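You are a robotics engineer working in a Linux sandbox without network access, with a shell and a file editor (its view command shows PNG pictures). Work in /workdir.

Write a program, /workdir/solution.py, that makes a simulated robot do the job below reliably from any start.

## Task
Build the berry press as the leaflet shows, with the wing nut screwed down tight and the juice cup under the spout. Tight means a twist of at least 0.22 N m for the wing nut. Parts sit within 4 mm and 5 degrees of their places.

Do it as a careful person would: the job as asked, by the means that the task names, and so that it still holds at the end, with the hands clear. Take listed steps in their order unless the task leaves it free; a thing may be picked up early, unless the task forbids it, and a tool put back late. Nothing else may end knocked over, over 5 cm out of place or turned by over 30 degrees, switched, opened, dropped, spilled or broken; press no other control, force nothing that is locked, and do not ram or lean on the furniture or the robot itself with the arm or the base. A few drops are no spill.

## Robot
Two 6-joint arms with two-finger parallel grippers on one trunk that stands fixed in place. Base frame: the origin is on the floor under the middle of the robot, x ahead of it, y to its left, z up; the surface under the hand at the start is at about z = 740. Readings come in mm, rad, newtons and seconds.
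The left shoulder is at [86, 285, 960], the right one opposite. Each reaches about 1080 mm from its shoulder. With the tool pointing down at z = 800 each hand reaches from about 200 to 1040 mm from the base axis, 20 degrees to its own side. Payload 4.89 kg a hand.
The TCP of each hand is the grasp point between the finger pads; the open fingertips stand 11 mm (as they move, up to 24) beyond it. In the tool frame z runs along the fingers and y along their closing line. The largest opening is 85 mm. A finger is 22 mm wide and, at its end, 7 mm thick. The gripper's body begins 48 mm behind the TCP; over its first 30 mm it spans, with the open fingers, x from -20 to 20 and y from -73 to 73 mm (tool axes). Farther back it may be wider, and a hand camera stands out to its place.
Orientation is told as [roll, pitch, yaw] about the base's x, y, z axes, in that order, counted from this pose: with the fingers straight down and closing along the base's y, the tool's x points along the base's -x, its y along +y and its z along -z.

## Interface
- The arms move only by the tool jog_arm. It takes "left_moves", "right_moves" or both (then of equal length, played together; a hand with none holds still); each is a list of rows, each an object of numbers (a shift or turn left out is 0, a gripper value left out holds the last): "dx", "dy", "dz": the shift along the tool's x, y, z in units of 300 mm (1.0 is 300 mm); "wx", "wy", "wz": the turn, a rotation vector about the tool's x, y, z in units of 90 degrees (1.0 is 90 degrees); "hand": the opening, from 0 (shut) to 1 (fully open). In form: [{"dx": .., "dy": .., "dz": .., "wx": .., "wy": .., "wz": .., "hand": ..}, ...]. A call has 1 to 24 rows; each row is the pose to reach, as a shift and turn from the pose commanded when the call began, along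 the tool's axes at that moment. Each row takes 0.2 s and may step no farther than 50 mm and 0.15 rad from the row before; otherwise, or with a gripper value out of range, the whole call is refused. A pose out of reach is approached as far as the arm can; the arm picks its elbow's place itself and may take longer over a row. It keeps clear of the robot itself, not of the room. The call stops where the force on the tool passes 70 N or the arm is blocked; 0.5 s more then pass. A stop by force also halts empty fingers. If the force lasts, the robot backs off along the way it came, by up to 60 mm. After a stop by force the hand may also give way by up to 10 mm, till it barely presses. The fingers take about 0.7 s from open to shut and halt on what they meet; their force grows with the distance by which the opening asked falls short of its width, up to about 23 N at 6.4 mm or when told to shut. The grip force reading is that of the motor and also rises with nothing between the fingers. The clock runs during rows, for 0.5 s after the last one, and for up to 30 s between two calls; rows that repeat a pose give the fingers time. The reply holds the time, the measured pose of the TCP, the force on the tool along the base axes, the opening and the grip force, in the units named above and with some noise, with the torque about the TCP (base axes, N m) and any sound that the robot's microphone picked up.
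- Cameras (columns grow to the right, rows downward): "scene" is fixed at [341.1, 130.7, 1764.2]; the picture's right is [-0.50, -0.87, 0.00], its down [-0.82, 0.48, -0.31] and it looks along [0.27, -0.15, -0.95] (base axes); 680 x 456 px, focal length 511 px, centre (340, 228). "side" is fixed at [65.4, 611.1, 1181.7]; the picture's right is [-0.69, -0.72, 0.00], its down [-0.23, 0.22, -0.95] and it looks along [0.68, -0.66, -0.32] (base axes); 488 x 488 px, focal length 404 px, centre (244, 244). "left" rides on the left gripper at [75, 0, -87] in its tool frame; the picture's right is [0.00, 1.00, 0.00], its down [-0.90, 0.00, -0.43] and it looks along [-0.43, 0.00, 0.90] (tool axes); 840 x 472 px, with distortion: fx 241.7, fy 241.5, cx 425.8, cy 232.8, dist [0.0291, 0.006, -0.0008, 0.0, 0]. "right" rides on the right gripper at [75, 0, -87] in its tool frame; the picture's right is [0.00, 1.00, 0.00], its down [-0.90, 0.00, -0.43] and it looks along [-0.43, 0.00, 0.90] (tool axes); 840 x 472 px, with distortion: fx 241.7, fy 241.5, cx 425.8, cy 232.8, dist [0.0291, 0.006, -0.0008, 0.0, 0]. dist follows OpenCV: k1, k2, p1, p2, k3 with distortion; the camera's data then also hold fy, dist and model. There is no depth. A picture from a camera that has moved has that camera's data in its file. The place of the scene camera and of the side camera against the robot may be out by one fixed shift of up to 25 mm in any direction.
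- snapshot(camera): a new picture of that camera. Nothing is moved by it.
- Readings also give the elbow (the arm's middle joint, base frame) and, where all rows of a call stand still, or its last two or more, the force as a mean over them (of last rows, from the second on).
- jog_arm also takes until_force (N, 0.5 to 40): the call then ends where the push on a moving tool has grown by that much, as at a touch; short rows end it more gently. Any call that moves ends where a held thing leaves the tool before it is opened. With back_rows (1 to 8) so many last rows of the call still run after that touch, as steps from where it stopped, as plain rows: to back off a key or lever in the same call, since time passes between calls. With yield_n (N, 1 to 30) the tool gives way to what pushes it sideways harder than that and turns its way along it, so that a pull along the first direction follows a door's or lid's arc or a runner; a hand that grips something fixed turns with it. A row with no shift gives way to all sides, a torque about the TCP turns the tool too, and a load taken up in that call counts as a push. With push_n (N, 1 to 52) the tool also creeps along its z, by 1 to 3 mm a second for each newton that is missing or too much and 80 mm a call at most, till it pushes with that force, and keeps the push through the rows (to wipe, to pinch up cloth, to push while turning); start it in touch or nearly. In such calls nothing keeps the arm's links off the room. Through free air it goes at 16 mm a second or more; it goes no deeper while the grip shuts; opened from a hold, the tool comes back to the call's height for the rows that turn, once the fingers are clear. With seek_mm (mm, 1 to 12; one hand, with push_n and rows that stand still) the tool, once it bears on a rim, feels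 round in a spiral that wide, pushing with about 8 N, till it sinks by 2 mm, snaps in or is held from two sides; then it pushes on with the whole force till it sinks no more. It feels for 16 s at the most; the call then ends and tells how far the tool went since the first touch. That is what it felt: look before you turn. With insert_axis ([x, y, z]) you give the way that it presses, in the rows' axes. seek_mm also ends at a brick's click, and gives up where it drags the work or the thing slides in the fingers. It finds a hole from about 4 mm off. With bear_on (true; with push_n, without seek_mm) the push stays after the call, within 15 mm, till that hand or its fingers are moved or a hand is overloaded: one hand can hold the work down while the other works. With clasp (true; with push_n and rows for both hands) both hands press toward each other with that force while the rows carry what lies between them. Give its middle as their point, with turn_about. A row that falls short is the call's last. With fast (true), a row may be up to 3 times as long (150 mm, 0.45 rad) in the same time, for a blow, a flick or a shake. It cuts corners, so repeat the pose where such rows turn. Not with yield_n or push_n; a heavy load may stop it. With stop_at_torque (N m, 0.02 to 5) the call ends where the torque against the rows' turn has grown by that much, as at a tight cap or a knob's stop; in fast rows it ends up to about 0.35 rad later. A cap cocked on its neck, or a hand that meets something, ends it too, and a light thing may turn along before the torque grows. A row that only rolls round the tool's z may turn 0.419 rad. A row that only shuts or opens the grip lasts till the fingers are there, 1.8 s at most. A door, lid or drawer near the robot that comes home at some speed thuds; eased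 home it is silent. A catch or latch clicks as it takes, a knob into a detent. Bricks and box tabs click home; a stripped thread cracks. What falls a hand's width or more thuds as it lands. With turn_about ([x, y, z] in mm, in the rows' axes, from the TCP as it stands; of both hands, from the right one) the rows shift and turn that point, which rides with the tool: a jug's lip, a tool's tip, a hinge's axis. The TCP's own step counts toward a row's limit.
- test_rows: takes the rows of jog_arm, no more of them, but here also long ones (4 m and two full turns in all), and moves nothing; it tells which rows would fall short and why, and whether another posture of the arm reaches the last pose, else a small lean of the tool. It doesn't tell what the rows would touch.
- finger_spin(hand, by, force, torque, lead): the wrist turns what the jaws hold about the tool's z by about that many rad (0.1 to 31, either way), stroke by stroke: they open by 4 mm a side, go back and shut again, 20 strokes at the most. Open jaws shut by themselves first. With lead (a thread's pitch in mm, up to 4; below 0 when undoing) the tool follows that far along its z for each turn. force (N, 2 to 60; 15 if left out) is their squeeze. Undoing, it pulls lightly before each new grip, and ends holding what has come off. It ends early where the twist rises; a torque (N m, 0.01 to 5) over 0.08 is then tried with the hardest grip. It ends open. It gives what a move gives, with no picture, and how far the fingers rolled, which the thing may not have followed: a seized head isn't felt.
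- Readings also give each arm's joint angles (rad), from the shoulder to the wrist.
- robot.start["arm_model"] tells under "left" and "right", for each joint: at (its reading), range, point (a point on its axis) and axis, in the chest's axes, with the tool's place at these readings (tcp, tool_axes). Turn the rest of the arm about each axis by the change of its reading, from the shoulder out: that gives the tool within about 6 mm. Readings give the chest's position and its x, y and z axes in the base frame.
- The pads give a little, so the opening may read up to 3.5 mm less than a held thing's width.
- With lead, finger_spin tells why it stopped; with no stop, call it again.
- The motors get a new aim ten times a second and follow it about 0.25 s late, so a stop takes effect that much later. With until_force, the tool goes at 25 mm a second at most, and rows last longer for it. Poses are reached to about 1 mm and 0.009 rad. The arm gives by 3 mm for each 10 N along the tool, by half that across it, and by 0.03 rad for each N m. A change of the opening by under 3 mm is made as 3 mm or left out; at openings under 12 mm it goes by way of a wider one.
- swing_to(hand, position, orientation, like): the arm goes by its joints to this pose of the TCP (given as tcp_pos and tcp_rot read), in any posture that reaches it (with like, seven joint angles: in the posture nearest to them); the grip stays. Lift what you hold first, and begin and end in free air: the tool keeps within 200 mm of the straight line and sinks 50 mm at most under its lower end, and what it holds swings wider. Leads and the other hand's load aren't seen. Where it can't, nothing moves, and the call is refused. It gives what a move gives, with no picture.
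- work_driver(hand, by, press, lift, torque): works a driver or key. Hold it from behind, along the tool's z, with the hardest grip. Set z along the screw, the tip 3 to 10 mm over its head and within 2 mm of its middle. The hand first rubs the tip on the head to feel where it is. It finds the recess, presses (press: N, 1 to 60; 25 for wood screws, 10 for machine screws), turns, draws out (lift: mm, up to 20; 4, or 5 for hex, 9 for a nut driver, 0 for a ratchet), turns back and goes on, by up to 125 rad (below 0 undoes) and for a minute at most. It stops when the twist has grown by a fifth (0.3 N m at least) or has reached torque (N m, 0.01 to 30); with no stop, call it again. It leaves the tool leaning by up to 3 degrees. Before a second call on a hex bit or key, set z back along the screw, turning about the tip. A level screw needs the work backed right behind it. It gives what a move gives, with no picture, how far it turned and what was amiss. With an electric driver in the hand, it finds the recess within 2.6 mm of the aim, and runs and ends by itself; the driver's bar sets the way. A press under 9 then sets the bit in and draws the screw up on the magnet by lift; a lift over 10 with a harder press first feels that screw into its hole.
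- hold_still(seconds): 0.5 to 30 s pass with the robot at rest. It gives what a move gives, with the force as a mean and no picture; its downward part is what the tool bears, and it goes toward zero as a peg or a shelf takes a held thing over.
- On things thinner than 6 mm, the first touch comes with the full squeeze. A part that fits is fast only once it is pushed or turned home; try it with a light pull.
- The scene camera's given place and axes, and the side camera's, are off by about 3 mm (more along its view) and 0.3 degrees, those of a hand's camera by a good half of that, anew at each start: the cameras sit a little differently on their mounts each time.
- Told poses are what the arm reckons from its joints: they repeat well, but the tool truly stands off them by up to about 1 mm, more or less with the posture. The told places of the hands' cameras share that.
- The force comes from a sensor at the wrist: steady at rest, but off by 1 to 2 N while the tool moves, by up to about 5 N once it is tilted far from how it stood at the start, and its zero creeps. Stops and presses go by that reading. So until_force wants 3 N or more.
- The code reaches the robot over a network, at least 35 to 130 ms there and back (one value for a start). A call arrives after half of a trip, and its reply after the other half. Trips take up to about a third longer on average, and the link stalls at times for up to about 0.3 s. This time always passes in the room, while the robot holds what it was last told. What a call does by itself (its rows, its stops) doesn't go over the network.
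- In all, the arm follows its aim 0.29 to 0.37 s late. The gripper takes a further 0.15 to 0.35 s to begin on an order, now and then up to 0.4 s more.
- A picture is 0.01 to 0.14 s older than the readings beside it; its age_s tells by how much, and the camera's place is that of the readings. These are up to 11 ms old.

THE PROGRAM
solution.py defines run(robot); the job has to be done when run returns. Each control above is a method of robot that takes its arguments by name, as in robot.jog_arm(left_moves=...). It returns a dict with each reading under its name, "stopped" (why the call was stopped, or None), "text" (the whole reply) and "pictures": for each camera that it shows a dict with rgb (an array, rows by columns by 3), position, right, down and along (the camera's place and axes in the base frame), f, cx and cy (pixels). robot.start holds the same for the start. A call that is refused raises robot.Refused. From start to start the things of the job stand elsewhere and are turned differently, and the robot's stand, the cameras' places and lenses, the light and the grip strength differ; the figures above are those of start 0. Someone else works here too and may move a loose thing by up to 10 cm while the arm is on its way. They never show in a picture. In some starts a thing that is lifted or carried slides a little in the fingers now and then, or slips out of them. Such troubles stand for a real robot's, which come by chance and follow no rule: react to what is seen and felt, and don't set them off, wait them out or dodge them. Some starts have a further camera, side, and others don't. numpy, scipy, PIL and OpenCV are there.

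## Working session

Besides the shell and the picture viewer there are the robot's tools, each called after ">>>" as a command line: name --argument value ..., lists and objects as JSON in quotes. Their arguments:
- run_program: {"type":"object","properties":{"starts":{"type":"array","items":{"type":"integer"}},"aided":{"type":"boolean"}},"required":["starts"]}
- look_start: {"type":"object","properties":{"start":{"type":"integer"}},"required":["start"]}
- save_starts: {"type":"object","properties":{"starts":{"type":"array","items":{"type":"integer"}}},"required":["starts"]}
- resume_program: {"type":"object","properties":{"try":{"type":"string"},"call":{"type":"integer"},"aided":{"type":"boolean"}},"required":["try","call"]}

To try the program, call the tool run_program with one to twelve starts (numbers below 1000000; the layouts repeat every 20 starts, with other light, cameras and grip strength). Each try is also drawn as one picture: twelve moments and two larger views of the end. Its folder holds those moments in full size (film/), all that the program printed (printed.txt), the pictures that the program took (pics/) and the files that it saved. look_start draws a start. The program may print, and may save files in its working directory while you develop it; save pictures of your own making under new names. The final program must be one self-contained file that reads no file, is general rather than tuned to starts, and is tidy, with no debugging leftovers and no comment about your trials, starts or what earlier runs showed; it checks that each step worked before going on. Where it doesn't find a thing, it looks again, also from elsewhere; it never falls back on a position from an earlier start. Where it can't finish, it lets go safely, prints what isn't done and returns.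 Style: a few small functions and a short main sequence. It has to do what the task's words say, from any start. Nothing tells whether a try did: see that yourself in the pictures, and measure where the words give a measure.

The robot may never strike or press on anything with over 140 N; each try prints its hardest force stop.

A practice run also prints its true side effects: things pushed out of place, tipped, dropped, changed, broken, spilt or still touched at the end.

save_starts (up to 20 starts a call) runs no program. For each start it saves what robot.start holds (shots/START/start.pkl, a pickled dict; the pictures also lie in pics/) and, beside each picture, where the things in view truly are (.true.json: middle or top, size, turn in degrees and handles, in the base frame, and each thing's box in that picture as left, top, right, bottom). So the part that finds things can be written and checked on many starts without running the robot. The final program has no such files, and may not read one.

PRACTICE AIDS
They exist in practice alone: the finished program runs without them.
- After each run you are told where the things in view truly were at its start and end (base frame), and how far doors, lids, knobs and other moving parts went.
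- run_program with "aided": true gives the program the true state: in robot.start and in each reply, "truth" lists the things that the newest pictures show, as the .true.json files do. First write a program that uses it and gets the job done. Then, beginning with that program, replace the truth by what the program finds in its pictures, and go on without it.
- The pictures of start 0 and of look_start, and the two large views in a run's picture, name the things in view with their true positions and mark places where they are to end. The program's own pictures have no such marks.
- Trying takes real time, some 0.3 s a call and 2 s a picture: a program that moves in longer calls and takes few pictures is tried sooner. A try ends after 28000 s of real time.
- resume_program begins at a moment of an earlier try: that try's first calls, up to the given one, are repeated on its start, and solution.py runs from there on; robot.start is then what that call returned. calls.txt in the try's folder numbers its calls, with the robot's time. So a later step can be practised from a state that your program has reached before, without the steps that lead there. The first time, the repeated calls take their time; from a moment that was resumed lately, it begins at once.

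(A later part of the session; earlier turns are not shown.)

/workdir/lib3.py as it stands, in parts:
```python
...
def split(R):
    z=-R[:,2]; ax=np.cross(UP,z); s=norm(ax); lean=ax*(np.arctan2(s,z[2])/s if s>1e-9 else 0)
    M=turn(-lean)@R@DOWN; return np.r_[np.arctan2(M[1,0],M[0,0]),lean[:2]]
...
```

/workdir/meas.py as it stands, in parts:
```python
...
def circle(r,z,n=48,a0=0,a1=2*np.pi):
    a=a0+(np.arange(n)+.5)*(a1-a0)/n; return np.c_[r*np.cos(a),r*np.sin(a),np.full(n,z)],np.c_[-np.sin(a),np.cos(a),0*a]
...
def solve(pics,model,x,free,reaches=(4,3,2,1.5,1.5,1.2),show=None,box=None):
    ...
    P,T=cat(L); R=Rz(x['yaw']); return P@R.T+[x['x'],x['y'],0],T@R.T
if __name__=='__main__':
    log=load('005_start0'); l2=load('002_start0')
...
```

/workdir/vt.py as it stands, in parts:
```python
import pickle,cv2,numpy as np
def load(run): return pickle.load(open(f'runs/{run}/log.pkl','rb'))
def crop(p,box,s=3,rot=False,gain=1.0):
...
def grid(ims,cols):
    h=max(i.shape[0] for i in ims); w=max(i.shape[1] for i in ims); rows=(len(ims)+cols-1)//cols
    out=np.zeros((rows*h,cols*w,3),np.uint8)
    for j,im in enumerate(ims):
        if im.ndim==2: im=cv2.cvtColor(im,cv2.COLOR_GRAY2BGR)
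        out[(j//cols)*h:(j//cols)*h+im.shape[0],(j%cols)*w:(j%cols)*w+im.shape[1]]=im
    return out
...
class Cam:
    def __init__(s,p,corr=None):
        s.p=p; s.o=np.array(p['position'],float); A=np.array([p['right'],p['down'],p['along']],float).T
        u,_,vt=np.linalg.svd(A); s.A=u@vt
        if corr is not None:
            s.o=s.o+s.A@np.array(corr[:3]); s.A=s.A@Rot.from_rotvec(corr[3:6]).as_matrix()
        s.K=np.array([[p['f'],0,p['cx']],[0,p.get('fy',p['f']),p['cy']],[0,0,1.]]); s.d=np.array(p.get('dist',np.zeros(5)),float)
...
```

View /workdir/v/a.png

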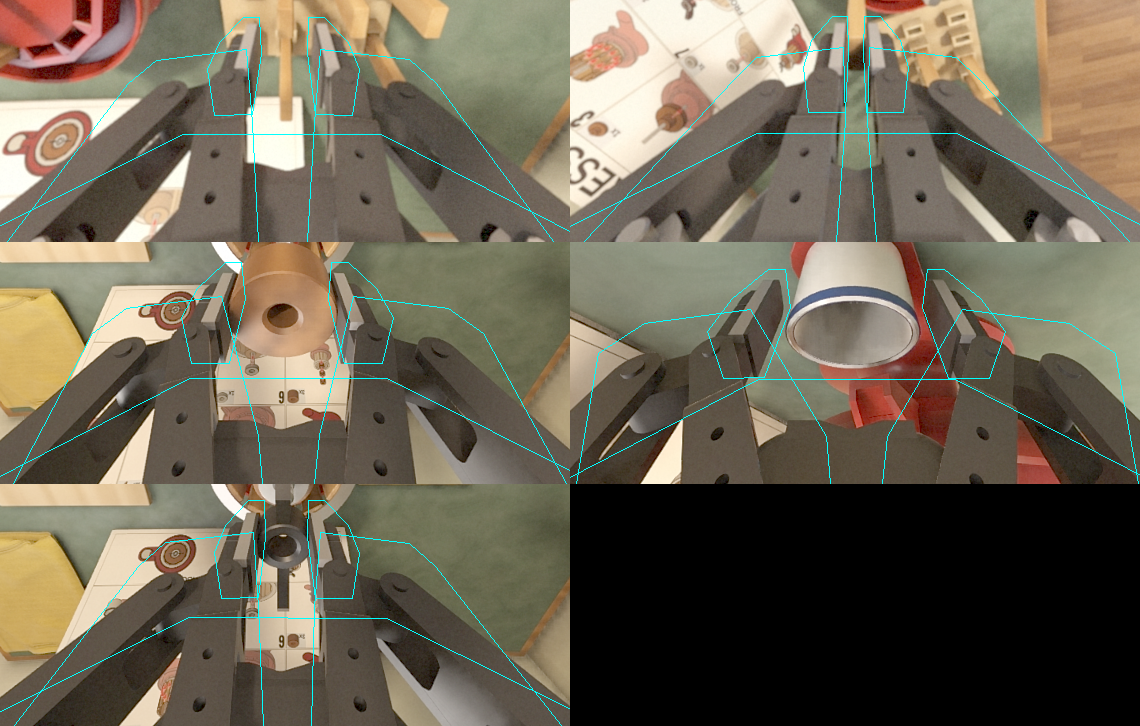

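```bash
cd /workdir && mkdir -p src && cat > src/a_head.py <<'E'
"""Builds the berry press: board, staves, hoop, spacers, washer, wing nut and cup.

Things are found by fitting their outlines to the edges in the hand cameras' pictures.
Lengths are in mm and angles in rad. A pose is a 4x4 matrix in the base frame; a thing's
origin is the middle of its underside, and the x axis of the press runs along its spout.
"""
from collections import namedtuple
from itertools import product

import cv2
import numpy as np
from numpy.linalg import inv, norm
from scipy.spatial.transform import Rotation

TABLE, TRAY = 740.0, 752.0
UP = np.array([0.0, 0.0, 1.0])

# rings: (radius, height) of the round edges seen from above; foot: radius of the underside;
# width: what the jaws close on; clear: how far above the underside the fingertips stay.
Kind = namedtuple("Kind", "name radius height rings foot width clear")
BOARD = Kind("pressing board", 49, 34, ((21.5, 34), (6.8, 34), (48.7, 13.7)), 48.8, 44, 18)
HOOP = Kind("hoop", 68, 19, ((67.5, 18.6), (54.9, 18.6)), 67.5, 13, 7)
SPACER = Kind("spacer", 24, 28, ((23.3, 28), (8.7, 28), (6.9, 25.7)), 23.5, 47, 5)
WASHER = Kind("washer", 19, 10, ((18.4, 9.6), (8.1, 9.6)), 18.0, 37, 1.5)
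NUT = Kind("wing nut", 36, 29, ((12.6, 20), (8.0, 20)), 12.9, 25, 3)
CUP = Kind("cup", 28, 42, ((27.4, 41.5), (24.6, 41.5)), 24.5, 53, 14)
KINDS = (BOARD, HOOP, SPACER, WASHER, NUT, CUP)

# The press, with heights above the table.
FLOOR, ROD_TOP, STAVE_TOP, TONGUE = 84, 236, 172, 5
POCKET_RADIUS, CUP_DISTANCE = 55.8, 136.3
STAVE = np.array([22.0, 10.0, 110.0])
SOCKETS = [(x, y) for y in (-67.5, -22.5, 22.5, 67.5) for x in (-75, 0, 75)]


class Trouble(Exception):
    """A step went wrong in a way that another attempt may mend."""


# ---------------------------------------------------------------- geometry

def frame(at=(0, 0, 0), turn=(0, 0, 0)):
    pose = np.eye(4)
    pose[:3, :3], pose[:3, 3] = Rotation.from_rotvec(turn).as_matrix(), at
    return pose


def upright(at, yaw=0.0):
    return frame(at, yaw * UP)


def apply(pose, points):
    return np.asarray(points, float) @ pose[:3, :3].T + pose[:3, 3]


def shifted(pose, by):
    return frame(by) @ pose


def nudged(pose, step):
    """The pose shifted by step[:3] and turned about its own origin by step[3:]."""
    return frame(pose[:3, 3] + step[:3], step[3:]) @ shifted(pose, -pose[:3, 3])


def yaw_of(pose):
    return np.arctan2(pose[1, 0], pose[0, 0])


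def tilt_of(pose):
    """The level rotation vector that takes the vertical into the pose's z axis."""
    axis = np.cross(UP, pose[:3, 2])
    return axis * np.arctan2(norm(axis), pose[2, 2]) / max(norm(axis), 1e-9)


def apart(a, b):
    return norm(a[:2, 3] - b[:2, 3])


def wrap(angle, period=2 * np.pi):
    return (angle + period / 2) % period - period / 2


# ---------------------------------------------------------------- outlines
# An outline is an (n, 2, 3) array of short strokes along a thing's edges. A shape is a
# function that gives the outline seen from an eye, both in the thing's own frame.

def arc(radius, z, count, middle=0.0, half=np.pi):
    angle = middle + half * (2 * (np.arange(count) + 0.5) / count - 1)[:, None] + [0, 0.01]
    return np.stack([radius * np.cos(angle), radius * np.sin(angle), np.full_like(angle, z)], -1)


def line(a, b, count):
    along = ((np.arange(count) + 1) / (count + 1))[:, None] + [0, 0.01]
    return np.array(a) + along[..., None] * np.subtract(b, a)


def rectangle(x, y, z, x_count, y_count):
    return np.vstack([line((-x, s * y, z), (x, s * y, z), x_count) for s in (-1, 1)]
                     + [line((s * x, -y, z), (s * x, y, z), y_count) for s in (-1, 1)])


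def cylinder(radius, low, high):
    return np.vstack([arc(radius, z, 20)[:, 0] for z in (low, high)])


def box(size):
    return np.array(list(product((-0.5, 0.5), (-0.5, 0.5), (0, 1)))) * size


def ring_outline(kind):
    return np.vstack([arc(radius, z, int(14 + radius / 2)) for radius, z in kind.rings])


def part_shape(kind):
    def shape(eye):
        parts = [ring_outline(kind)]
        spread = np.hypot(*eye[:2])
        if spread > kind.foot + 0.2 * eye[2]:
            half = 0.75 * np.arccos(kind.foot / spread)
            parts.append(arc(kind.foot, 0.3, 10, np.arctan2(eye[1], eye[0]), half))
        if kind is NUT:
            parts += [line((13 * s, y, 18), (30 * s, y, 29), 4) for s in (-1, 1) for y in (-3, 3)]
        return np.vstack(parts)
    return shape


def press_shape(eye):
    sector = np.vstack([rectangle(5.1, 11.05, FLOOR, 2, 3) + [POCKET_RADIUS, 0, 0],
                        line((69.6, -18.6, FLOOR), (69.6, 18.6, FLOOR), 5)])
    parts = [apply(upright((0, 0, 0), k * np.pi / 6), sector) for k in range(12)]
    parts += [arc(radius, 75.4, 60, np.pi, np.pi - 0.3) for radius in (91.9, 94.8)]
    parts += [line((100, y, 4.6), (136, y, 4.6), 8) for y in (-34.2, 34.2)]
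    return np.vstack(parts + [arc(34.2, 4.6, 24, 0, np.pi / 2) + [136, 0, 0]])


def stave_top():
    return rectangle(10.5, 4.6, STAVE[2] - 0.3, 4, 2)


def rack_shape(sockets):
    outline = np.vstack([rectangle(110, 92.4, 0, 30, 30)] + [stave_top() + [x, y, 0] for x, y in sockets])
    return lambda eye: outline


# ---------------------------------------------------------------- pictures

def fingertip(width):
    """How far the fingertips stand beyond the TCP at this opening."""
    return np.sqrt(57.15 ** 2 - (width / 2 - 5.2) ** 2) - 32.4


def sample(image, pixels):
    flat = np.clip(pixels, -9, 2000).astype(np.float32).reshape(-1, pixels.shape[-2], 2)
    values = cv2.remap(image, flat, None, cv2.INTER_LINEAR, borderMode=cv2.BORDER_REPLICATE)
    return values.reshape(pixels.shape[:-1] + image.shape[2:])


def edge_field(image, grain):
    """Two channels: the cosine and sine of twice the edges' direction, faded where they are faint."""
    gx, gy = (cv2.Sobel(image, cv2.CV_32F, *order, scale=1 / 8) for order in ((1, 0), (0, 1)))
    xx, yy, xy = (gx * gx).sum(2), (gy * gy).sum(2), (gx * gy).sum(2)
    return np.dstack([yy - xx, -2 * xy]) / (xx + yy + np.float32(grain ** 2))[..., None]


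def doubled(strokes):
    angle = 2 * np.arctan2(*np.moveaxis(strokes[..., 1, :2] - strokes[..., 0, :2], -1, 0)[::-1])
    return np.stack([np.cos(angle), np.sin(angle)], -1)


class View:
    """A hand camera's picture, with a map of what is hidden in it."""

    def __init__(self, picture, arm):
        self.arm, self.lens, self.tool = arm, picture, arm.pose
        self.image = cv2.GaussianBlur(np.sqrt(picture["rgb"].astype(np.float32) / 255), (0, 0), 0.6)
        self.grain = max(0.015, 2.5 * np.median(norm(np.diff(self.image, axis=0), axis=2)))
        self.field = edge_field(self.image, self.grain)
        axes = np.array([picture["right"], picture["down"], picture["along"]]).T
        self.told = frame(picture["position"], Rotation.from_matrix(axes).as_rotvec())
        self.cover = np.zeros(self.image.shape[:2], np.float32)
        self.cover[:3] = self.cover[375:] = self.cover[:, :3] = self.cover[:, -3:] = 9999
        half, tip = arm.width / 2, fingertip(arm.width)
        for side in (-1, 1):
            profile = ((half - 0.5, 1), (half + 8, 1), (half + 15, -22), (half + 15, -40), (half - 0.5, -40))
            self.hide(apply(arm.pose, [(x, side * y, tip + z) for x in (-12, 12) for y, z in profile]), 9999)
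            links = [(-8, half + 3, -42), (-8, half + 29, -49), (11, half, -38), (40, half + 75, -50), (60, half / 2, -45)]
            self.hide(apply(arm.pose, [(x, side * y, tip + z) for x, y, z in links]), 9999)

    @property
    def camera(self):
        return self.told @ self.arm.mount

    def project(self, points, camera=None):
        local = apply(inv(self.camera if camera is None else camera), points)
        x, y = np.moveaxis(local[..., :2] / np.maximum(local[..., 2:], 1), -1, 0)
        k1, k2, p1, p2, k3 = self.lens["dist"]
        r = x * x + y * y
        gain = 1 + r * (k1 + r * (k2 + r * k3))
        u = x * gain + 2 * p1 * x * y + p2 * (r + 2 * x * x)
        v = y * gain + 2 * p2 * x * y + p1 * (r + 2 * y * y)
        return np.stack([self.lens["f"] * u + self.lens["cx"], self.lens["fy"] * v + self.lens["cy"]], -1)

    def hide(self, corners, below=None):
        """Marks a convex body as hiding what lies lower than it."""
        mask = np.zeros(self.cover.shape, np.uint8)
        hull = cv2.convexHull(np.clip(self.project(corners), -3000, 3000).round().astype(np.int32))
        cv2.fillConvexPoly(mask, hull, 1)
        below = corners[:, 2].min() + 1 if below is None else below
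        self.cover = np.maximum(self.cover, cv2.dilate(mask, None) * np.float32(below))

    def sees(self, points):
        return sample(self.cover, self.project(points)) < points[..., 2]

    def outline(self, shape, pose):
        """The strokes of the shape that are in sight, in its own frame, and their share of all."""
        strokes = shape(apply(inv(pose), self.camera[:3, 3]))
        seen = self.sees(apply(pose, strokes[:, 0]))
        return strokes[seen], seen.mean()

    def contrast(self, strokes):
        """From -1 to 1: how well the picture's edges run along each stroke."""
        pixels = self.project(strokes)
        return (sample(self.field, pixels[..., 0, :]) * doubled(pixels)).sum(-1)

    def colour(self, points):
        return np.median(sample(self.image, self.project(points)), 0) ** 2

    def edges(self, strokes, reach):
        """The strongest edge across each stroke: its pixel, its normal and whether there is one."""
        start, end = np.moveaxis(self.project(strokes), 1, 0)
        normal = (end - start)[:, ::-1] * [-1, 1] / norm(end - start, axis=1)[:, None]
        offsets = np.arange(-reach - 1, reach + 1.1, 0.25)
        profile = sample(self.image, start[:, None] + offsets[:, None] * normal[:, None])
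        slope, offsets = norm(profile[:, 6:] - profile[:, :-6], axis=2) / 1.5, offsets[3:-3]
        peak = (slope[:, 1:-1] >= slope[:, :-2]) & (slope[:, 1:-1] > slope[:, 2:])
        rank = peak * slope[:, 1:-1] * np.exp(-(offsets[1:-1] / reach) ** 2)
        best, rows = rank.argmax(1) + 1, np.arange(len(strokes))
        before, top, after = (slope[rows, best + k] for k in (-1, 0, 1))
        offset = offsets[best] + 0.25 * np.clip((before - after) / (2 * (before - 2 * top + after) - 1e-9), -1, 1)
        return start + offset[:, None] * normal, normal, (rank.max(1) > 0) & (top > 0.7 * self.grain)


class Plan:
    """A view redrawn as seen from straight above, for sliding outlines over an area."""
    STEP, BORDER = 1.4, 100

    def __init__(self, view, middle, span):
        self.view, self.fields = view, {}
        self.x, self.y = (m + self.STEP * np.arange(-int(s / self.STEP) - self.BORDER, int(s / self.STEP) + self.BORDER)
                          for m, s in zip(middle, span))

    def field(self, z):
        if z not in self.fields:
            x, y = np.meshgrid(self.x[::4], self.y[::4])
            coarse = self.view.project(np.dstack([x, y, np.full_like(x, z)])).clip(-99, 2000).astype(np.float32)
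            pixels = cv2.warpAffine(coarse, np.diag([4.0, 4, 1])[:2], (len(self.x), len(self.y)))
            field = edge_field(sample(self.view.image, pixels), 1.5 * self.view.grain)
            self.fields[z] = cv2.split(field * (sample(self.view.cover, pixels) < z)[..., None])
        return self.fields[z]

    def search(self, outline, poses, count):
        """The poses, each slid level to where the outline matches best: so many places, best first."""
        b, scores = self.BORDER, []
        for pose in poses:
            strokes = apply(pose, outline)
            score = np.zeros((len(self.y) - 2 * b, len(self.x) - 2 * b), np.float32)
            for (x, y, z), weights in zip(strokes[:, 0], doubled(strokes)):
                column, row = b + round(x / self.STEP), b + round(y / self.STEP)
                for channel, weight in zip(self.field(2 * round(z / 2)), weights):
                    cv2.scaleAdd(channel[row:row + score.shape[0], column:column + score.shape[1]], weight, score, score)
            scores.append(score)
        best = np.max(scores, 0)
        rows, columns = np.nonzero((best == cv2.dilate(best, np.ones((15, 15)))) & (best > 0.15 * len(outline)))
        peaks = sorted(zip(rows, columns), key=lambda peak: -best[peak])[:count]
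        return [shifted(poses[np.argmax([s[r, c] for s in scores])], (self.x[b + c], self.y[b + r], 0)) for r, c in peaks]


# ---------------------------------------------------------------- fitting
# How far a fit may be expected to move a pose: x, y, z and the turns about them.
FLAT = (20, 20, 0, 0, 0, 0.3)
LOOSE = (20, 20, 6, 0.2, 0.2, 0.3)
MOUNT = (2, 2, 2, 0.004, 0.004, 0.004)


def fit(views, shape, pose, spread=FLAT, reaches=(3, 2, 1.5, 1.2), calibrate=False):
    """Draws the shape onto the views' edges; with calibrate, the camera's mount is fitted as well."""
    arm = views[0].arm
    mount, scale = arm.mount, np.r_[spread, np.multiply(MOUNT, calibrate)]
    free = np.flatnonzero(scale)
    state = np.zeros(12)
    for reach in reaches:
        found = []
        for view in views:
            strokes = view.outline(shape, nudged(pose, state[:6]))[0]
            if len(strokes):
                pixels, normals, real = view.edges(apply(nudged(pose, state[:6]), strokes), reach)
                found.append((view, strokes[real, 0], pixels[real], normals[real]))

        def misses(trial):
            now, sits = nudged(pose, trial[:6]), nudged(mount, trial[6:])
            return np.concatenate([[]] + [((view.project(apply(now, points), view.told @ sits) - pixels) * normals).sum(1)
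                                          for view, points, pixels, normals in found])

        for _ in range(3):
            miss = misses(state)
            slopes = np.array([misses(state + 1e-4 * scale * np.eye(12)[k]) - miss for k in free]) / 1e-4
            weighted = slopes / (1 + (miss / (0.3 * reach)) ** 2) / (0.5 * reach) ** 2
            pull = weighted @ miss + state[free] / scale[free]
            state[free] -= scale[free] * np.linalg.solve(weighted @ slopes.T + np.eye(len(free)), pull)
        arm.mount = nudged(mount, state[6:])
    return nudged(pose, state[:6])


def quality(view, shape, pose, least=0.35):
    """The mean contrast along the shape's outline; 0 if too little of it is in sight."""
    strokes, share = view.outline(shape, pose)
    return view.contrast(apply(pose, strokes)).mean() if share >= least else 0.0


def slide(view, shape, pose, span, axes=np.eye(3)[:2]):
    """The pose shifted along two axes, by up to span, to where the outline matches best."""
    strokes = view.outline(shape, pose)[0]
    if not len(strokes):
        return pose
    shifts = np.array(list(product(np.linspace(-span, span, 17), repeat=2))) @ axes
    scores = view.contrast(apply(pose, strokes) + shifts[:, None, None]).mean(1)
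    return shifted(pose, shifts[scores.argmax()])


def spin(view, shape, pose, angles):
    """The pose turned about its z axis by that angle at which the outline matches best."""
    return max((pose @ upright((0, 0, 0), a) for a in angles), key=lambda p: quality(view, shape, p, 0.1))


# ---------------------------------------------------------------- finding things

def resting_poses(kind):
    """The ways a part may stand: flat on the table or the tray, or tipped over the tray's edge."""
    poses = [frame((0, 0, TABLE)), frame((0, 0, TRAY))]
    for run, k in product((1.25, 1.9), range(4)):
        tilt = np.arcsin((TRAY - TABLE) / (run * max(kind.foot, 18)))
        axis = np.array([np.cos(k * np.pi / 2), np.sin(k * np.pi / 2), 0])
        poses.append(frame((0, 0, TABLE + kind.foot * np.sin(tilt)), tilt * axis))
    return poses


def settle(views, kind, pose):
    """Fits a loose part, as standing flat unless it is clearly tipped."""
    shape = part_shape(kind)
    if kind is NUT:
        pose = spin(views[-1], shape, pose, np.arange(0, np.pi, 0.08))
    spin_free = (1, 1, 1, 1, 1, kind is NUT)
    tipped = fit(views, shape, pose, np.multiply(LOOSE, spin_free))
    top = apply(tipped, (0, 0, kind.rings[0][1]))
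    sight = top - views[-1].camera[:3, 3]
    options = [(tipped, -0.03 if norm(tilt_of(tipped)) > 4 / kind.radius else -0.15)]
    for z in (TABLE, TRAY):
        at = top + sight * (z + kind.rings[0][1] - top[2]) / sight[2]
        options.append((fit(views, shape, upright((*at[:2], z), yaw_of(tipped)), np.multiply(FLAT, spin_free)), 0))
    return max(options, key=lambda o: o[1] + np.mean([quality(v, shape, o[0]) for v in views]))[0]


def face_colour(view, kind, pose):
    (outer, z), (inner, _) = kind.rings[:2]
    return view.colour(apply(pose, arc((outer + inner) / 2, z, 24)[:, 0]))
E
cat > t_parts.py <<'E'
import sys,time,pickle,glob; sys.path.insert(0,'/workdir')
exec(open('src/a_head.py').read())
from vt import grid
class FA:
    def __init__(s,p): s.pose=frame(p['tcp'][0],Rotation.from_matrix(p['tcp'][1]).as_rotvec()); s.width=p['width']; s.mount=np.eye(4)
def mk(p): return View(p,FA(p))
def draw(v,items,s=2,box=None):
    im=cv2.resize(v.lens['rgb'][...,::-1],None,fx=s,fy=s,interpolation=cv2.INTER_CUBIC)
    for shape,pose,txt in items:
        st=v.outline(shape,pose)[0]
        for q in (v.project(apply(pose,st[:,0]))+.5)*s-.5: cv2.circle(im,tuple(np.round(q).astype(int)),1 if s>1.9 else 0,(255,255,0),-1)
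        q=v.project(pose[:3,3])*s; cv2.putText(im,txt,(int(q[0])-15,int(q[1])),0,.4,(255,255,255))
    return im if box is None else im[int(box[1]*s):int(box[3]*s),int(box[0]*s):int(box[2]*s)]
if __name__=='__main__':
  for run in sys.argv[1:]:
    l=pickle.load(open(f'runs/{run}/log.pkl','rb'))
    for k in('survey1',):
        v=mk(l[k]); t0=time.time(); plan=Plan(v,v.camera[:2,3]+[60,0],(220,260)); print(run,k,'grain %.3f'%v.grain)
        for kind in KINDS:
            c=plan.search(ring_outline(kind),resting_poses(kind),6 if kind is SPACER else 4); out=[]
            for p in c:
                p=settle([v],kind,p); col=face_colour(v,kind,p)
                out.append('%.2f(%d,%d,%d t%d rg%.2f bg%.2f g%.2f)'%(quality(v,part_shape(kind),p),*p[:3,3],np.degrees(norm(tilt_of(p))),col[0]/col[1],col[2]/col[1],col[1]))
            print('  ',kind.name[:6],*out)
        print(time.time()-t0)
E
python3 t_parts.py 007_start1 008_start7 008_start15
```

```text
007_start1 survey1 grain 0.019
   pressi 0.82(748,-12,752 t0 rg1.80 bg0.48 g0.27) 0.46(908,-237,752 t0 rg1.71 bg0.52 g0.28) 0.45(807,-254,754 t15 rg1.69 bg0.57 g0.25) 0.43(930,-140,742 t10 rg1.00 bg1.02 g0.81)
   hoop 0.93(884,-29,752 t0 rg1.12 bg0.83 g0.42) 0.36(754,-14,748 t9 rg1.36 bg0.58 g0.36) 0.26(715,-18,752 t0 rg1.42 bg0.62 g0.33) 0.17(688,-130,752 t0 rg1.33 bg0.60 g0.32)
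   spacer 0.90(813,-248,752 t0 rg1.71 bg0.59 g0.25) 0.90(920,-242,740 t0 rg1.72 bg0.53 g0.28) 0.71(750,-3,740 t0 rg1.78 bg0.47 g0.28) 0.74(676,-104,752 t0 rg1.75 bg0.54 g0.18) 0.58(931,-142,745 t18 rg1.01 bg1.00 g0.81) 0.44(668,-13,752 t0 rg1.27 bg0.65 g0.17)
   washer 0.91(945,-141,752 t0 rg1.00 bg1.02 g0.81) 0.42(671,-2,746 t31 rg1.22 bg0.78 g0.12) 0.50(922,-242,752 t0 rg1.75 bg0.55 g0.26) 0.32(664,-1,740 t0 rg1.23 bg0.76 g0.13)
   wing n 0.69(666,-4,740 t0 rg1.17 bg0.86 g0.12) 0.43(945,-142,752 t0 rg0.99 bg1.00 g0.75) 0.40(677,-113,749 t30 rg1.79 bg0.54 g0.14) 0.48(814,-246,744 t18 rg1.71 bg0.59 g0.22)
   cup 0.91(711,-227,740 t0 rg1.02 bg0.95 g0.47) 0.61(903,-239,739 t12 rg1.30 bg0.65 g0.20) 0.55(796,-243,750 t22 rg1.05 bg0.69 g0.17) 0.54(810,-231,749 t18 rg1.32 bg0.73 g0.15)
1.5128352642059326
008_start7 survey1 grain 0.018
   pressi 0.85(695,-162,752 t0 rg1.74 bg0.51 g0.33) 0.52(713,-374,752 t14 rg1.52 bg0.68 g0.44) 0.52(719,-286,758 t15 rg1.55 bg0.63 g0.44) 0.30(784,-368,740 t0 rg1.01 bg0.97 g0.98)
   hoop 0.30(654,-163,747 t8 rg1.70 bg0.61 g0.31) 0.33(688,-161,746 t9 rg1.35 bg0.63 g0.46) 0.24(666,-160,740 t0 rg1.60 bg0.61 g0.31) 0.37(932,-228,740 t0 rg1.06 bg0.71 g0.33)
   spacer 0.91(709,-375,740 t0 rg1.50 bg0.67 g0.45) 0.90(712,-284,752 t0 rg1.55 bg0.63 g0.44) 0.74(698,-153,740 t0 rg1.74 bg0.50 g0.32) 0.55(788,-370,740 t0 rg1.02 bg0.95 g0.90) 0.91(789,-160,740 t0 rg1.68 bg0.53 g0.39) 0.38(619,-164,752 t0 rg1.40 bg0.76 g0.14)
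   washer 0.92(795,-372,740 t0 rg1.01 bg0.97 g0.99) 0.36(614,-152,740 t0 rg1.21 bg0.82 g0.11) 0.37(711,-371,752 t0 rg1.51 bg0.66 g0.45) 0.44(717,-284,752 t0 rg1.55 bg0.63 g0.43)
   wing n 0.65(614,-154,740 t0 rg1.25 bg0.85 g0.11) 0.37(695,-376,747 t48 rg1.67 bg0.59 g0.27) 0.44(701,-282,749 t43 rg1.67 bg0.57 g0.28) 0.40(788,-369,752 t0 rg1.01 bg0.97 g0.98)
   cup 0.91(615,-350,741 t20 rg1.07 bg0.92 g0.75) 0.79(614,-364,740 t0 rg1.13 bg0.90 g0.52) 0.78(614,-364,740 t0 rg1.12 bg0.90 g0.52) 0.58(708,-356,741 t23 rg1.14 bg0.75 g0.37)
1.3938875198364258
008_start15 survey1 grain 0.016
   pressi 0.90(747,-113,752 t0 rg1.60 bg0.53 g0.38) 0.50(695,-313,752 t0 rg1.53 bg0.55 g0.43) 0.52(860,-250,755 t21 rg1.32 bg0.74 g0.55) 0.46(894,-146,754 t10 rg1.19 bg0.69 g0.72)
   hoop 0.93(889,-142,752 t0 rg1.02 bg0.93 g0.74) 0.43(745,-109,740 t0 rg1.20 bg0.68 g0.59) 0.42(754,-115,749 t9 rg1.27 bg0.63 g0.44) 0.33(704,-118,753 t7 rg1.52 bg0.59 g0.40)
   spacer 0.85(695,-317,740 t0 rg1.54 bg0.56 g0.42) 0.91(852,-254,752 t0 rg1.32 bg0.73 g0.55) 0.77(750,-104,740 t0 rg1.59 bg0.52 g0.38) 0.88(937,-299,749 t19 rg1.40 bg0.69 g0.46) 0.62(798,-334,740 t0 rg1.00 bg0.99 g0.94) 0.63(798,-333,740 t0 rg1.00 bg0.99 g0.95)
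   washer 0.95(803,-338,740 t0 rg1.00 bg1.00 g0.98) 0.42(667,-109,748 t19 rg1.16 bg0.93 g0.13) 0.57(956,-314,745 t19 rg1.40 bg0.70 g0.45) 0.53(858,-257,752 t0 rg1.35 bg0.73 g0.54)
   wing n 0.60(851,-255,746 t22 rg1.42 bg0.67 g0.34) 0.66(666,-110,752 t0 rg1.11 bg0.91 g0.13) 0.36(797,-333,752 t0 rg1.00 bg1.00 g0.98) 0.44(697,-307,746 t39 rg1.52 bg0.57 g0.35)
   cup 0.89(697,-220,752 t0 rg1.05 bg0.94 g0.77) 0.90(697,-220,752 t0 rg1.05 bg0.95 g0.76) 0.86(697,-219,740 t0 rg1.03 bg0.95 g0.72) 0.58(678,-308,750 t24 rg1.02 bg0.68 g0.34)
1.3528807163238525
```

```bash
cd /workdir && cat > /tmp/a.py <<'E'
import sys; sys.path.insert(0,'/workdir')
from t_parts import *
M=pickle.load(open('right0.pkl','rb')); mount=frame([M[k] for k in('mx','my','mz')],[M[k] for k in('rx','ry','rz')])
l=pickle.load(open('runs/004_start0/log.pkl','rb')); l2=pickle.load(open('runs/012_start0/log.pkl','rb')); l3=pickle.load(open('runs/016_start0/log.pkl','rb'))
ims=[]
def go(p,kind,pose,spread,s=3):
    if 'tcp' not in p or len(p['tcp'])!=2:
        A=np.array([p['right'],p['down'],p['along']]).T@inv(np.array([[0,1,0],[-.9,0,-.43],[-.43,0,.9]]).T); R=Rotation.from_matrix(A).as_matrix(); p['tcp']=(np.array(p['position'])-R@[75,0,-87],R); p['width']=85
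    v=mk(p); v.arm.mount=mount; sh=part_shape(kind); pose=fit([v],sh,slide(v,sh,pose,4),spread); print(kind.name,pose[:3,3].round(1),np.degrees(tilt_of(pose)).round(1),round(yaw_of(pose),2),quality(v,sh,pose).round(2))
    c=v.project(apply(pose,(0,0,15))); v.lens=dict(v.lens,rgb=(np.sqrt(v.lens['rgb']/255)*255).astype(np.uint8)); ims.append(draw(v,[(sh,pose,'')],s,(c[0]-200/s,c[1]-160/s,c[0]+200/s,c[1]+160/s)))
go(l['nut0'],NUT,upright((567.3,-159.5,752),np.pi/2),LOOSE)
go(l['nut1'],NUT,upright((567.3,-159.5,752),np.pi/2),LOOSE)
go(l2['n_hover'],NUT,upright((728.3,125.5,1004),0),LOOSE,2)
go(l['cup0'],CUP,upright((810.3,-389.7,740)),LOOSE)
go(l3['cup_pre'],CUP,upright((810.3,-389.7,740)),LOOSE,2)
go(l3['cup_down'],CUP,upright((729.9,-11.6,745)),LOOSE,2)
go(l2['w_hover'],WASHER,upright((728.5,125.6,1006)),LOOSE,2)
go(l2['s1_hover'],SPACER,upright((728.5,125.6,1005)),LOOSE,2)
go(l3['nut_done'],NUT,upright((728.2,125.6,952),-.47),LOOSE,3)
cv2.imwrite('v/a.png',grid(ims,3))
E
python3 /tmp/a.py
```

```text
Traceback (most recent call last):
  File "/tmp/a.py", line 11, in <module>
    go(l['nut0'],NUT,upright((567.3,-159.5,752),np.pi/2),LOOSE)
    ~~^^^^^^^^^^^^^^^^^^^^^^^^^^^^^^^^^^^^^^^^^^^^^^^^^^^^^^^^^
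  File "/tmp/a.py", line 9, in go
    v=mk(p); v.arm.mount=mount; sh=part_shape(kind); pose=fit([v],sh,slide(v,sh,pose,4),spread); print(kind.name,pose[:3,3].round(1),np.degrees(tilt_of(pose)).round(1),round(yaw_of(pose),2),quality(v,sh,pose).round(2))
  File "/workdir/t_parts.py", line 6, in mk
    def mk(p): return View(p,FA(p))
                             ~~^^^
  File "/workdir/t_parts.py", line 5, in __init__
    def __init__(s,p): s.pose=frame(p['tcp'][0],Rotation.from_matrix(p['tcp'][1]).as_rotvec()); s.width=p['width']; s.mount=np.eye(4)
                                                                                                        ~^^^^^^^^^
KeyError: 'width'
```

View /workdir/v/a.png

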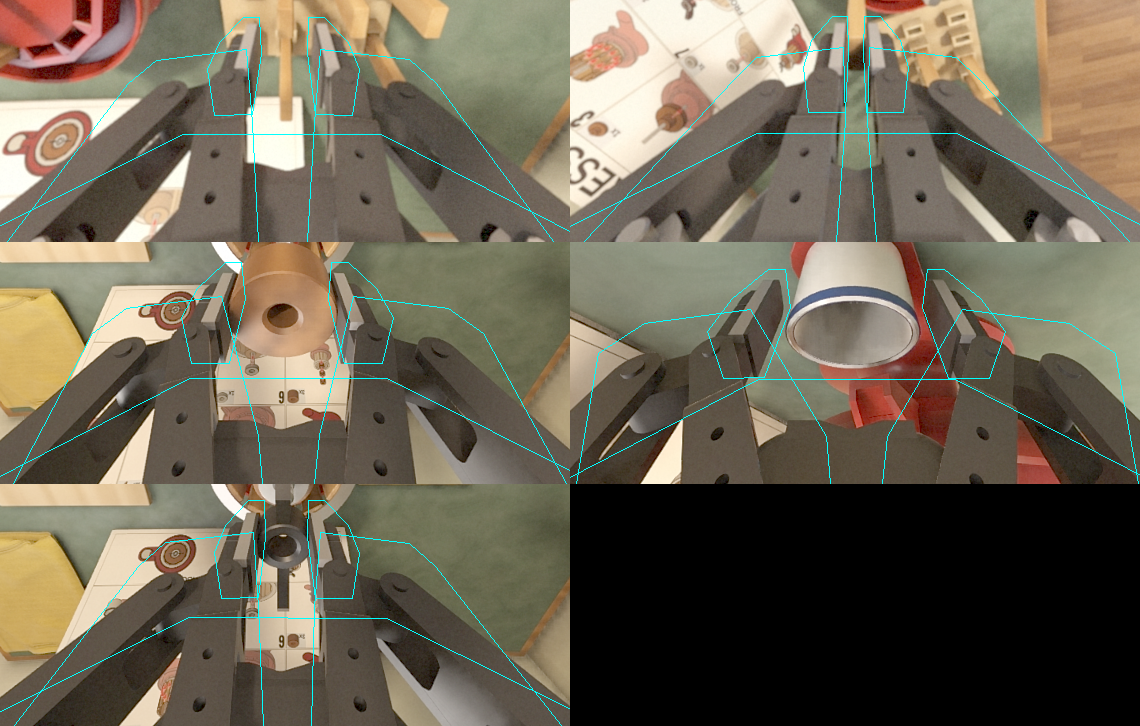

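```bash
cd /workdir && sed -i "s/if 'tcp' not in p or len(p\['tcp'\])!=2:/if 'width' not in p:/" /tmp/a.py && python3 /tmp/a.py
```

```text
wing nut [ 566.5 -159.8  753.7] [-0.7  0.4  0. ] 1.55 0.89
wing nut [ 567.2 -160.9  753.7] [-1.6  0.8  0. ] 1.56 0.7
wing nut [ 728.5  124.5 1004. ] [-0.5  1.   0. ] -0.01 0.54
cup [ 812.3 -390.3  740.1] [-0.1 -1.6  0. ] 0.01 0.93
cup [ 814.  -389.5  740.9] [ 0.1 -0.3  0. ] 0.08 0.86
cup [731.5  -9.2 745.4] [ 0.5 -0.3  0. ] -0.07 0.75
washer [ 723.   125.2 1012. ] [ 0.1  4.1 -0. ] -0.0 0.79
spacer [ 727.   124.8 1007.1] [ 0.7  0.7 -0. ] 0.04 0.81
wing nut [727.9 125.8 952.4] [ 0.8  0.9 -0. ] -0.46 0.68
```

View /workdir/v/a.png

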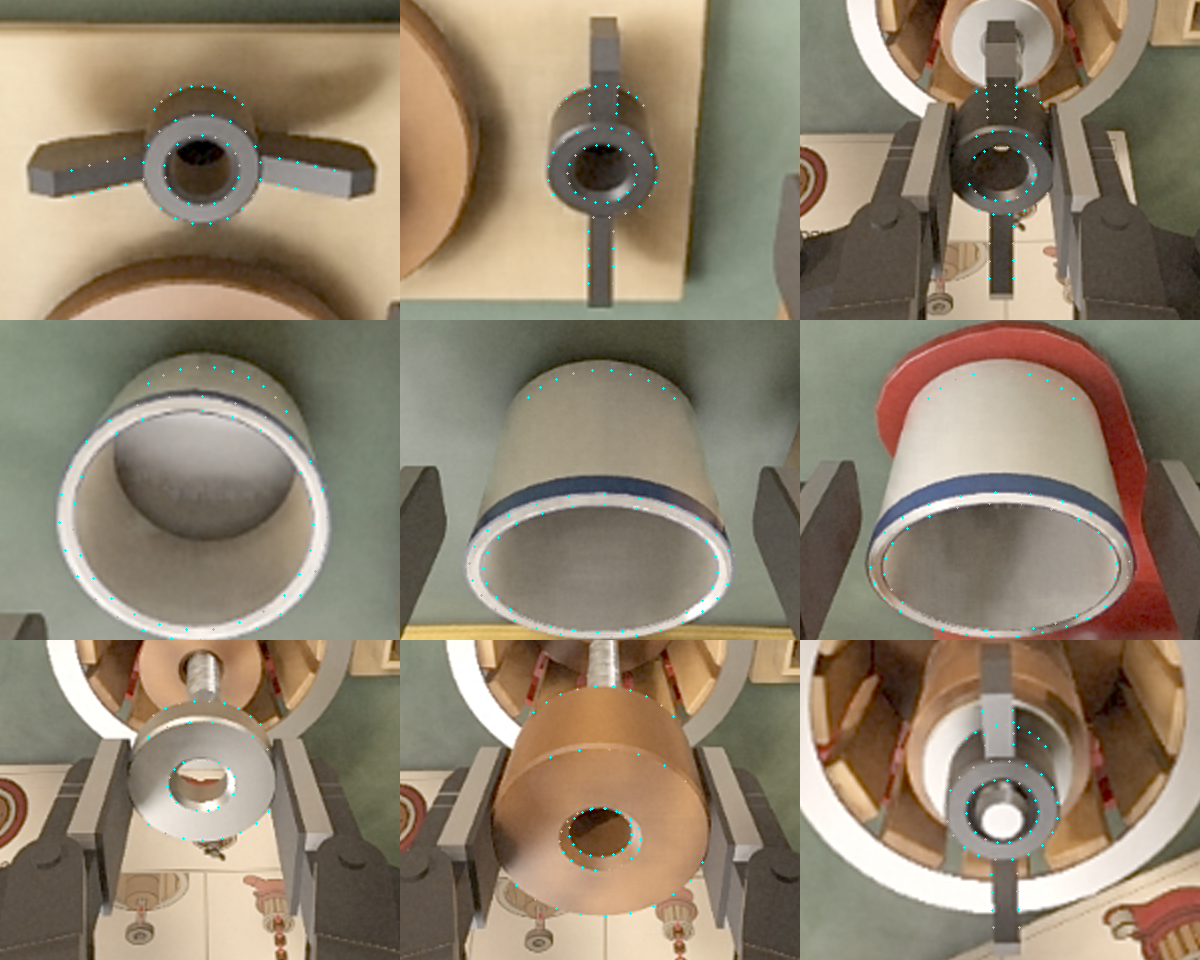

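```bash
cd /workdir && cat > t_dims.py <<'E'
import sys; sys.path.insert(0,'/workdir')
from t_parts import *
L=lambda r:pickle.load(open(f'runs/{r}_start0/log.pkl','rb'))
P={**L('002'),**L('004'),**L('011'),**L('012'),**L('016')}; P['R05']=L('005')['R0']
def view(k):
    p=P[k]
    if 'width' not in p:
        A=np.array([p['right'],p['down'],p['along']]).T@inv(np.array([[0,1,0],[-.9,0,-.43],[-.43,0,.9]]).T); R=Rotation.from_matrix(A).as_matrix(); p['tcp']=(np.array(p['position'])-R@[75,0,-87],R); p['width']=85
    return mk(p)
X=dict(mx=2.,my=-.3,mz=1.4,rx=.0098,ry=-.004,rz=.01)
D=dict(board=dict(R=21.5,r=6.8,h=34,D=48.7,hd=13.7,F=48.8),hoop=dict(R=67.5,r=54.9,h=18.6,F=67.5),spacer=dict(R=23.3,r=8.7,h=28,q=6.9,hq=25.7,F=23.5),
 washer=dict(R=18.4,r=8.1,h=9,F=18.4),nut=dict(R=12.6,r=8,h=20.5,F=12.9),cup=dict(R=27.4,r=24.6,h=41.5,F=26.5))
for k in D:
    for j in D[k]: X[k+'_'+j]=D[k][j]
def shape(k,x,eye):
    if k=='press': return press_shape(eye)
    g=lambda j:x[k+'_'+j]; S=[arc(g('R'),g('h'),36),arc(g('r'),g('h'),20)]
    if k=='board': S.append(arc(g('D'),g('hd'),40))
    if k=='spacer': S.append(arc(g('q'),g('hq'),16))
    sp=np.hypot(*eye[:2]); F=D[k]['F']
    if sp>F+.2*eye[2]: S.append(arc(g('F'),.3,14,np.arctan2(eye[1],eye[0]),.75*np.arccos(F/sp)))
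    return np.vstack(S)
O=[('board',(647.5,-161.8,752),'board0 board1 tray2 tray1'),('hoop',(784.3,-180,752),'hoop0 hoop1 tray3 tray1'),('spacer',(599.6,-283.8,752),'spacer0 spacer1 tray5 tray1'),
('washer',(734.4,-283.7,752),'washer0 washer1 tray3 tray1'),('nut',(567,-159.7,752),'nut0 nut1 tray2'),('cup',(812,-390,740),'cup0 cup1 tray4 cup_pre'),
('spacer',(728.2,125,1005.3),'s1_hover'),('washer',(728.2,125,1006.2),'w_hover'),('nut',(728.5,124.5,1004),'n_hover'),('cup',(731,-9.5,745),'cup_down cup_done'),
('washer',(728.2,125.4,942),'w_done'),('spacer',(728.2,125.4,914),'s3_done'),('nut',(728.2,125.4,951.5),'nut_done'),('hoop',(728.7,124.4,896),'hoop_done s1_done'),
('press',(728.2,125.3,740),'R0 R1 R05 Rspout')]
OBS=[]
for i,(k,c,names) in enumerate(O):
    X[f'x{i}'],X[f'y{i}']=c[:2]
    for n in names.split():
        j=len(OBS); X[f'ex{j}']=X[f'ey{j}']=X[f'ez{j}']=0.; OBS.append((i,k,c[2],n,view(n)))
X['yaw']=-1.57
def mount(x): return frame([x[k] for k in('mx','my','mz')],[x[k] for k in('rx','ry','rz')])
def pose(x,j):
    i,k,z=OBS[j][:3]; return upright((x[f'x{i}']+x[f'ex{j}'],x[f'y{i}']+x[f'ey{j}'],z+x[f'ez{j}']),x['yaw'] if k=='press' else 0)
keys=list(X); prior=np.array([1/.4**2 if k[0]=='e' else 1e-6 for k in keys])
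for it,reach in enumerate((3,2.5,2,2,1.5,1.5,1.5)):
    H=np.diag(prior); g=prior*np.array([X[k] if k[0]=='e' else 0 for k in keys]); rep=[]
    for j,(i,k,z,n,v) in enumerate(OBS):
        v.arm.mount=mount(X); eye=apply(inv(pose(X,j)),v.camera[:3,3]); S=apply(pose(X,j),shape(k,X,eye)); px,nm,ok=v.edges(S,reach); ok&=v.sees(S[:,0])
        f=lambda x:((v.project(apply(pose(x,j),shape(k,x,eye)[ok,0]),v.told@mount(x))-px[ok])*nm[ok]).sum(1)
        r=f(X); use=[q for q,kk in enumerate(keys) if kk in('mx','my','mz','rx','ry','rz',f'x{i}',f'y{i}',f'ex{j}',f'ey{j}',f'ez{j}','yaw') or (it>0 and kk.startswith(k+'_'))]
        J=np.array([(f({**X,keys[q]:X[keys[q]]+1e-4})-r)/1e-4 for q in use]); W=J/(1+(r/.5)**2)/1.0
        H[np.ix_(use,use)]+=W@J.T; g[use]+=W@r; rep.append('%s %.2f (%.1f %.1f %.1f)'%(n,np.median(abs(r)),X[f'ex{j}'],X[f'ey{j}'],X[f'ez{j}']))
    for k,d in zip(keys,np.linalg.solve(H,g)): X[k]-=d
print(' | '.join(rep)); print({k:round(float(v),4 if k[0]=='r' else 2) for k,v in X.items() if k[0]!='e'})
pickle.dump(X,open('right0.pkl','wb'))
E
python3 t_dims.py
```

```text
board0 0.19 (0.0 -0.1 -0.1) | board1 0.24 (-0.1 0.0 0.1) | tray2 0.19 (0.0 0.2 0.1) | tray1 0.25 (0.0 -0.2 -0.0) | hoop0 0.22 (-0.2 0.0 0.0) | hoop1 0.28 (0.0 -0.2 0.1) | tray3 0.19 (0.0 0.2 -0.2) | tray1 0.18 (0.1 0.0 0.0) | spacer0 0.17 (0.1 -0.1 0.1) | spacer1 0.20 (-0.1 0.0 -0.2) | tray5 0.17 (-0.1 0.2 0.0) | tray1 0.23 (0.1 -0.1 0.0) | washer0 0.17 (0.1 -0.1 -0.0) | washer1 0.25 (-0.0 0.2 0.1) | tray3 0.26 (-0.0 0.1 -0.1) | tray1 0.28 (-0.1 -0.2 -0.0) | nut0 0.20 (0.1 -0.2 0.1) | nut1 0.24 (-0.1 0.0 0.1) | tray2 0.19 (-0.0 0.2 0.0) | cup0 0.36 (-0.1 -0.0 0.2) | cup1 0.34 (-0.1 0.5 0.2) | tray4 0.37 (0.3 -0.4 0.3) | cup_pre 0.61 (-0.0 -0.1 -0.5) | s1_hover 0.22 (-0.0 0.0 -0.1) | w_hover 0.17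 (0.0 0.0 0.1) | n_hover 0.36 (-0.0 0.0 -0.2) | cup_down 0.33 (0.2 0.1 0.3) | cup_done 0.13 (-0.2 -0.1 -0.1) | w_done 0.27 (0.0 -0.0 0.1) | s3_done 0.35 (0.0 -0.0 0.2) | nut_done 0.28 (0.0 0.0 0.0) | hoop_done 0.23 (-0.0 -0.1 -0.1) | s1_done 0.24 (0.0 0.1 0.1) | R0 0.32 (-0.0 0.1 -0.1) | R1 0.35 (-0.1 0.4 -0.0) | R05 0.36 (0.1 0.0 -0.0) | Rspout 0.42 (0.1 -0.5 -0.3)
{'mx': 0.82, 'my': -1.51, 'mz': 2.42, 'rx': 0.0026, 'ry': 0.0035, 'rz': 0.0004, 'board_R': 21.18, 'board_r': 6.73, 'board_h': 33.93, 'board_D': 48.53, 'board_hd': 13.8, 'board_F': 48.78, 'hoop_R': 67.51, 'hoop_r': 54.9, 'hoop_h': 18.65, 'hoop_F': 67.63, 'spacer_R': 23.57, 'spacer_r': 8.88, 'spacer_h': 27.97, 'spacer_q': 6.88, 'spacer_hq': 25.81, 'spacer_F': 24.04, 'washer_R': 18.49, 'washer_r': 8.12, 'washer_h': 9.65, 'washer_F': 19.26, 'nut_R': 12.48, 'nut_r': 8.0, 'nut_h': 20.05, 'nut_F': 12.99, 'cup_R': 27.13, 'cup_r': 24.36, 'cup_h': 42.47, 'cup_F': 25.46, 'x0': 647.42, 'y0': -161.81, 'x1': 784.36, 'y1': -179.74, 'x2': 599.43, 'y2': -283.81, 'x3': 734.51, 'y3': -283.71, 'x4': 567.17, 'y4': -159.61, 'x5': 810.75, 'y5': -390.04, 'x6': 728.14, 'y6': 124.34, 'x7': 727.42, 'y7': 125.07, 'x8': 728.26, 'y8': 124.46, 'x9': 729.98, 'y9': -12.32, 'x10': 728.13, 'y10': 124.77, 'x11': 729.02, 'y11': 124.73, 'x12': 728.43, 'y12': 125.36, 'x13': 728.72, 'y13': 124.47, 'x14': 728.49, 'y14': 125.65, 'yaw': -1.56}
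```

```bash
cd /workdir && python3 - <<'E'
s=open('src/a_head.py').read()
a=s.index('BOARD = Kind'); b=s.index('KINDS =')
s=s[:a]+'''BOARD = Kind("pressing board", 49, 34, ((21.2, 34), (6.7, 34), (48.5, 13.8)), 48.8, 44, 18)
HOOP = Kind("hoop", 68, 19, ((67.5, 18.7), (54.9, 18.7)), 67.6, 13, 7)
SPACER = Kind("spacer", 24, 28, ((23.6, 28), (8.9, 28), (6.9, 25.8)), 24.0, 47, 5)
WASHER = Kind("washer", 19, 10, ((18.5, 9.7), (8.1, 9.7)), 19.2, 37, 1.5)
NUT = Kind("wing nut", 36, 29, ((12.5, 20), (8.0, 20)), 13.0, 25, 3)
CUP = Kind("cup", 28, 42, ((27.1, 42.4), (24.4, 42.4)), 25.5, 53, 14)
'''+s[b:]
open('src/a_head.py','w').write(s)
E
cat > /tmp/a.py <<'E'
import sys; sys.path.insert(0,'/workdir')
src=open('/workdir/t_dims.py').read(); exec(src[:src.index('X=dict')])
X=pickle.load(open('right0.pkl','rb')); true=frame([X[k] for k in('mx','my','mz')],[X[k] for k in('rx','ry','rz')])
def cal(names,pose):
    V=[view(k) for k in names]; a=V[0].arm
    for v in V: v.arm=a; v.hide(apply(pose,cylinder(95,60,76)))
    pose=fit(V,press_shape,pose,reaches=(5,4,3,2,1.5,1.2,1.2),calibrate=True); return V,a,pose
for names in(['R0','R1','R05'],['R0','R1','R05','Rspout','spout1'],['R0','R1','hoop_done']):
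    V,a,pose=cal(names,upright((728,125,740),-1.56))
    print(pose[:3,3].round(2),a.mount[:3,3].round(2),Rotation.from_matrix(a.mount[:3,:3]).as_rotvec().round(4),[quality(v,press_shape,pose,0).round(2) for v in V],'near',(apply(a.mount,(0,25,115))-apply(true,(0,25,115))).round(2),'far',(apply(a.mount,(0,0,280))-apply(true,(0,0,280))).round(2))
ims=[]
for k in('tray1','hoop_done','R0','R1'):
    v=view(k); im=np.sqrt(v.lens['rgb'][255:350,290:390,::-1]/255); ims.append(cv2.resize((im*255).astype(np.uint8),None,fx=5,fy=5,interpolation=cv2.INTER_CUBIC))
cv2.imwrite('v/a.png',grid(ims,2))
E
python3 /tmp/a.py
```

```text
[728.45 125.9  740.  ] [ 1.28 -0.31  2.56] [ 0.0055  0.0026 -0.002 ] [np.float64(0.94), np.float64(0.88), np.float64(0.89)] near [0.42 0.86 0.2 ] far [0.21 0.39 0.13]
[728.46 125.91 740.  ] [1.33 0.34 2.4 ] [ 0.0073  0.0023 -0.002 ] [np.float64(0.94), np.float64(0.88), np.float64(0.89), np.float64(0.86), np.float64(0.95)] near [0.43 1.3  0.09] far [ 0.17  0.53 -0.03]
[728.91 125.89 740.  ] [ 1.32 -0.26  2.56] [ 0.0044  0.0025 -0.0011] [np.float64(0.94), np.float64(0.88), np.float64(0.32)] near [0.42 1.04 0.18] far [0.21 0.74 0.13]
```

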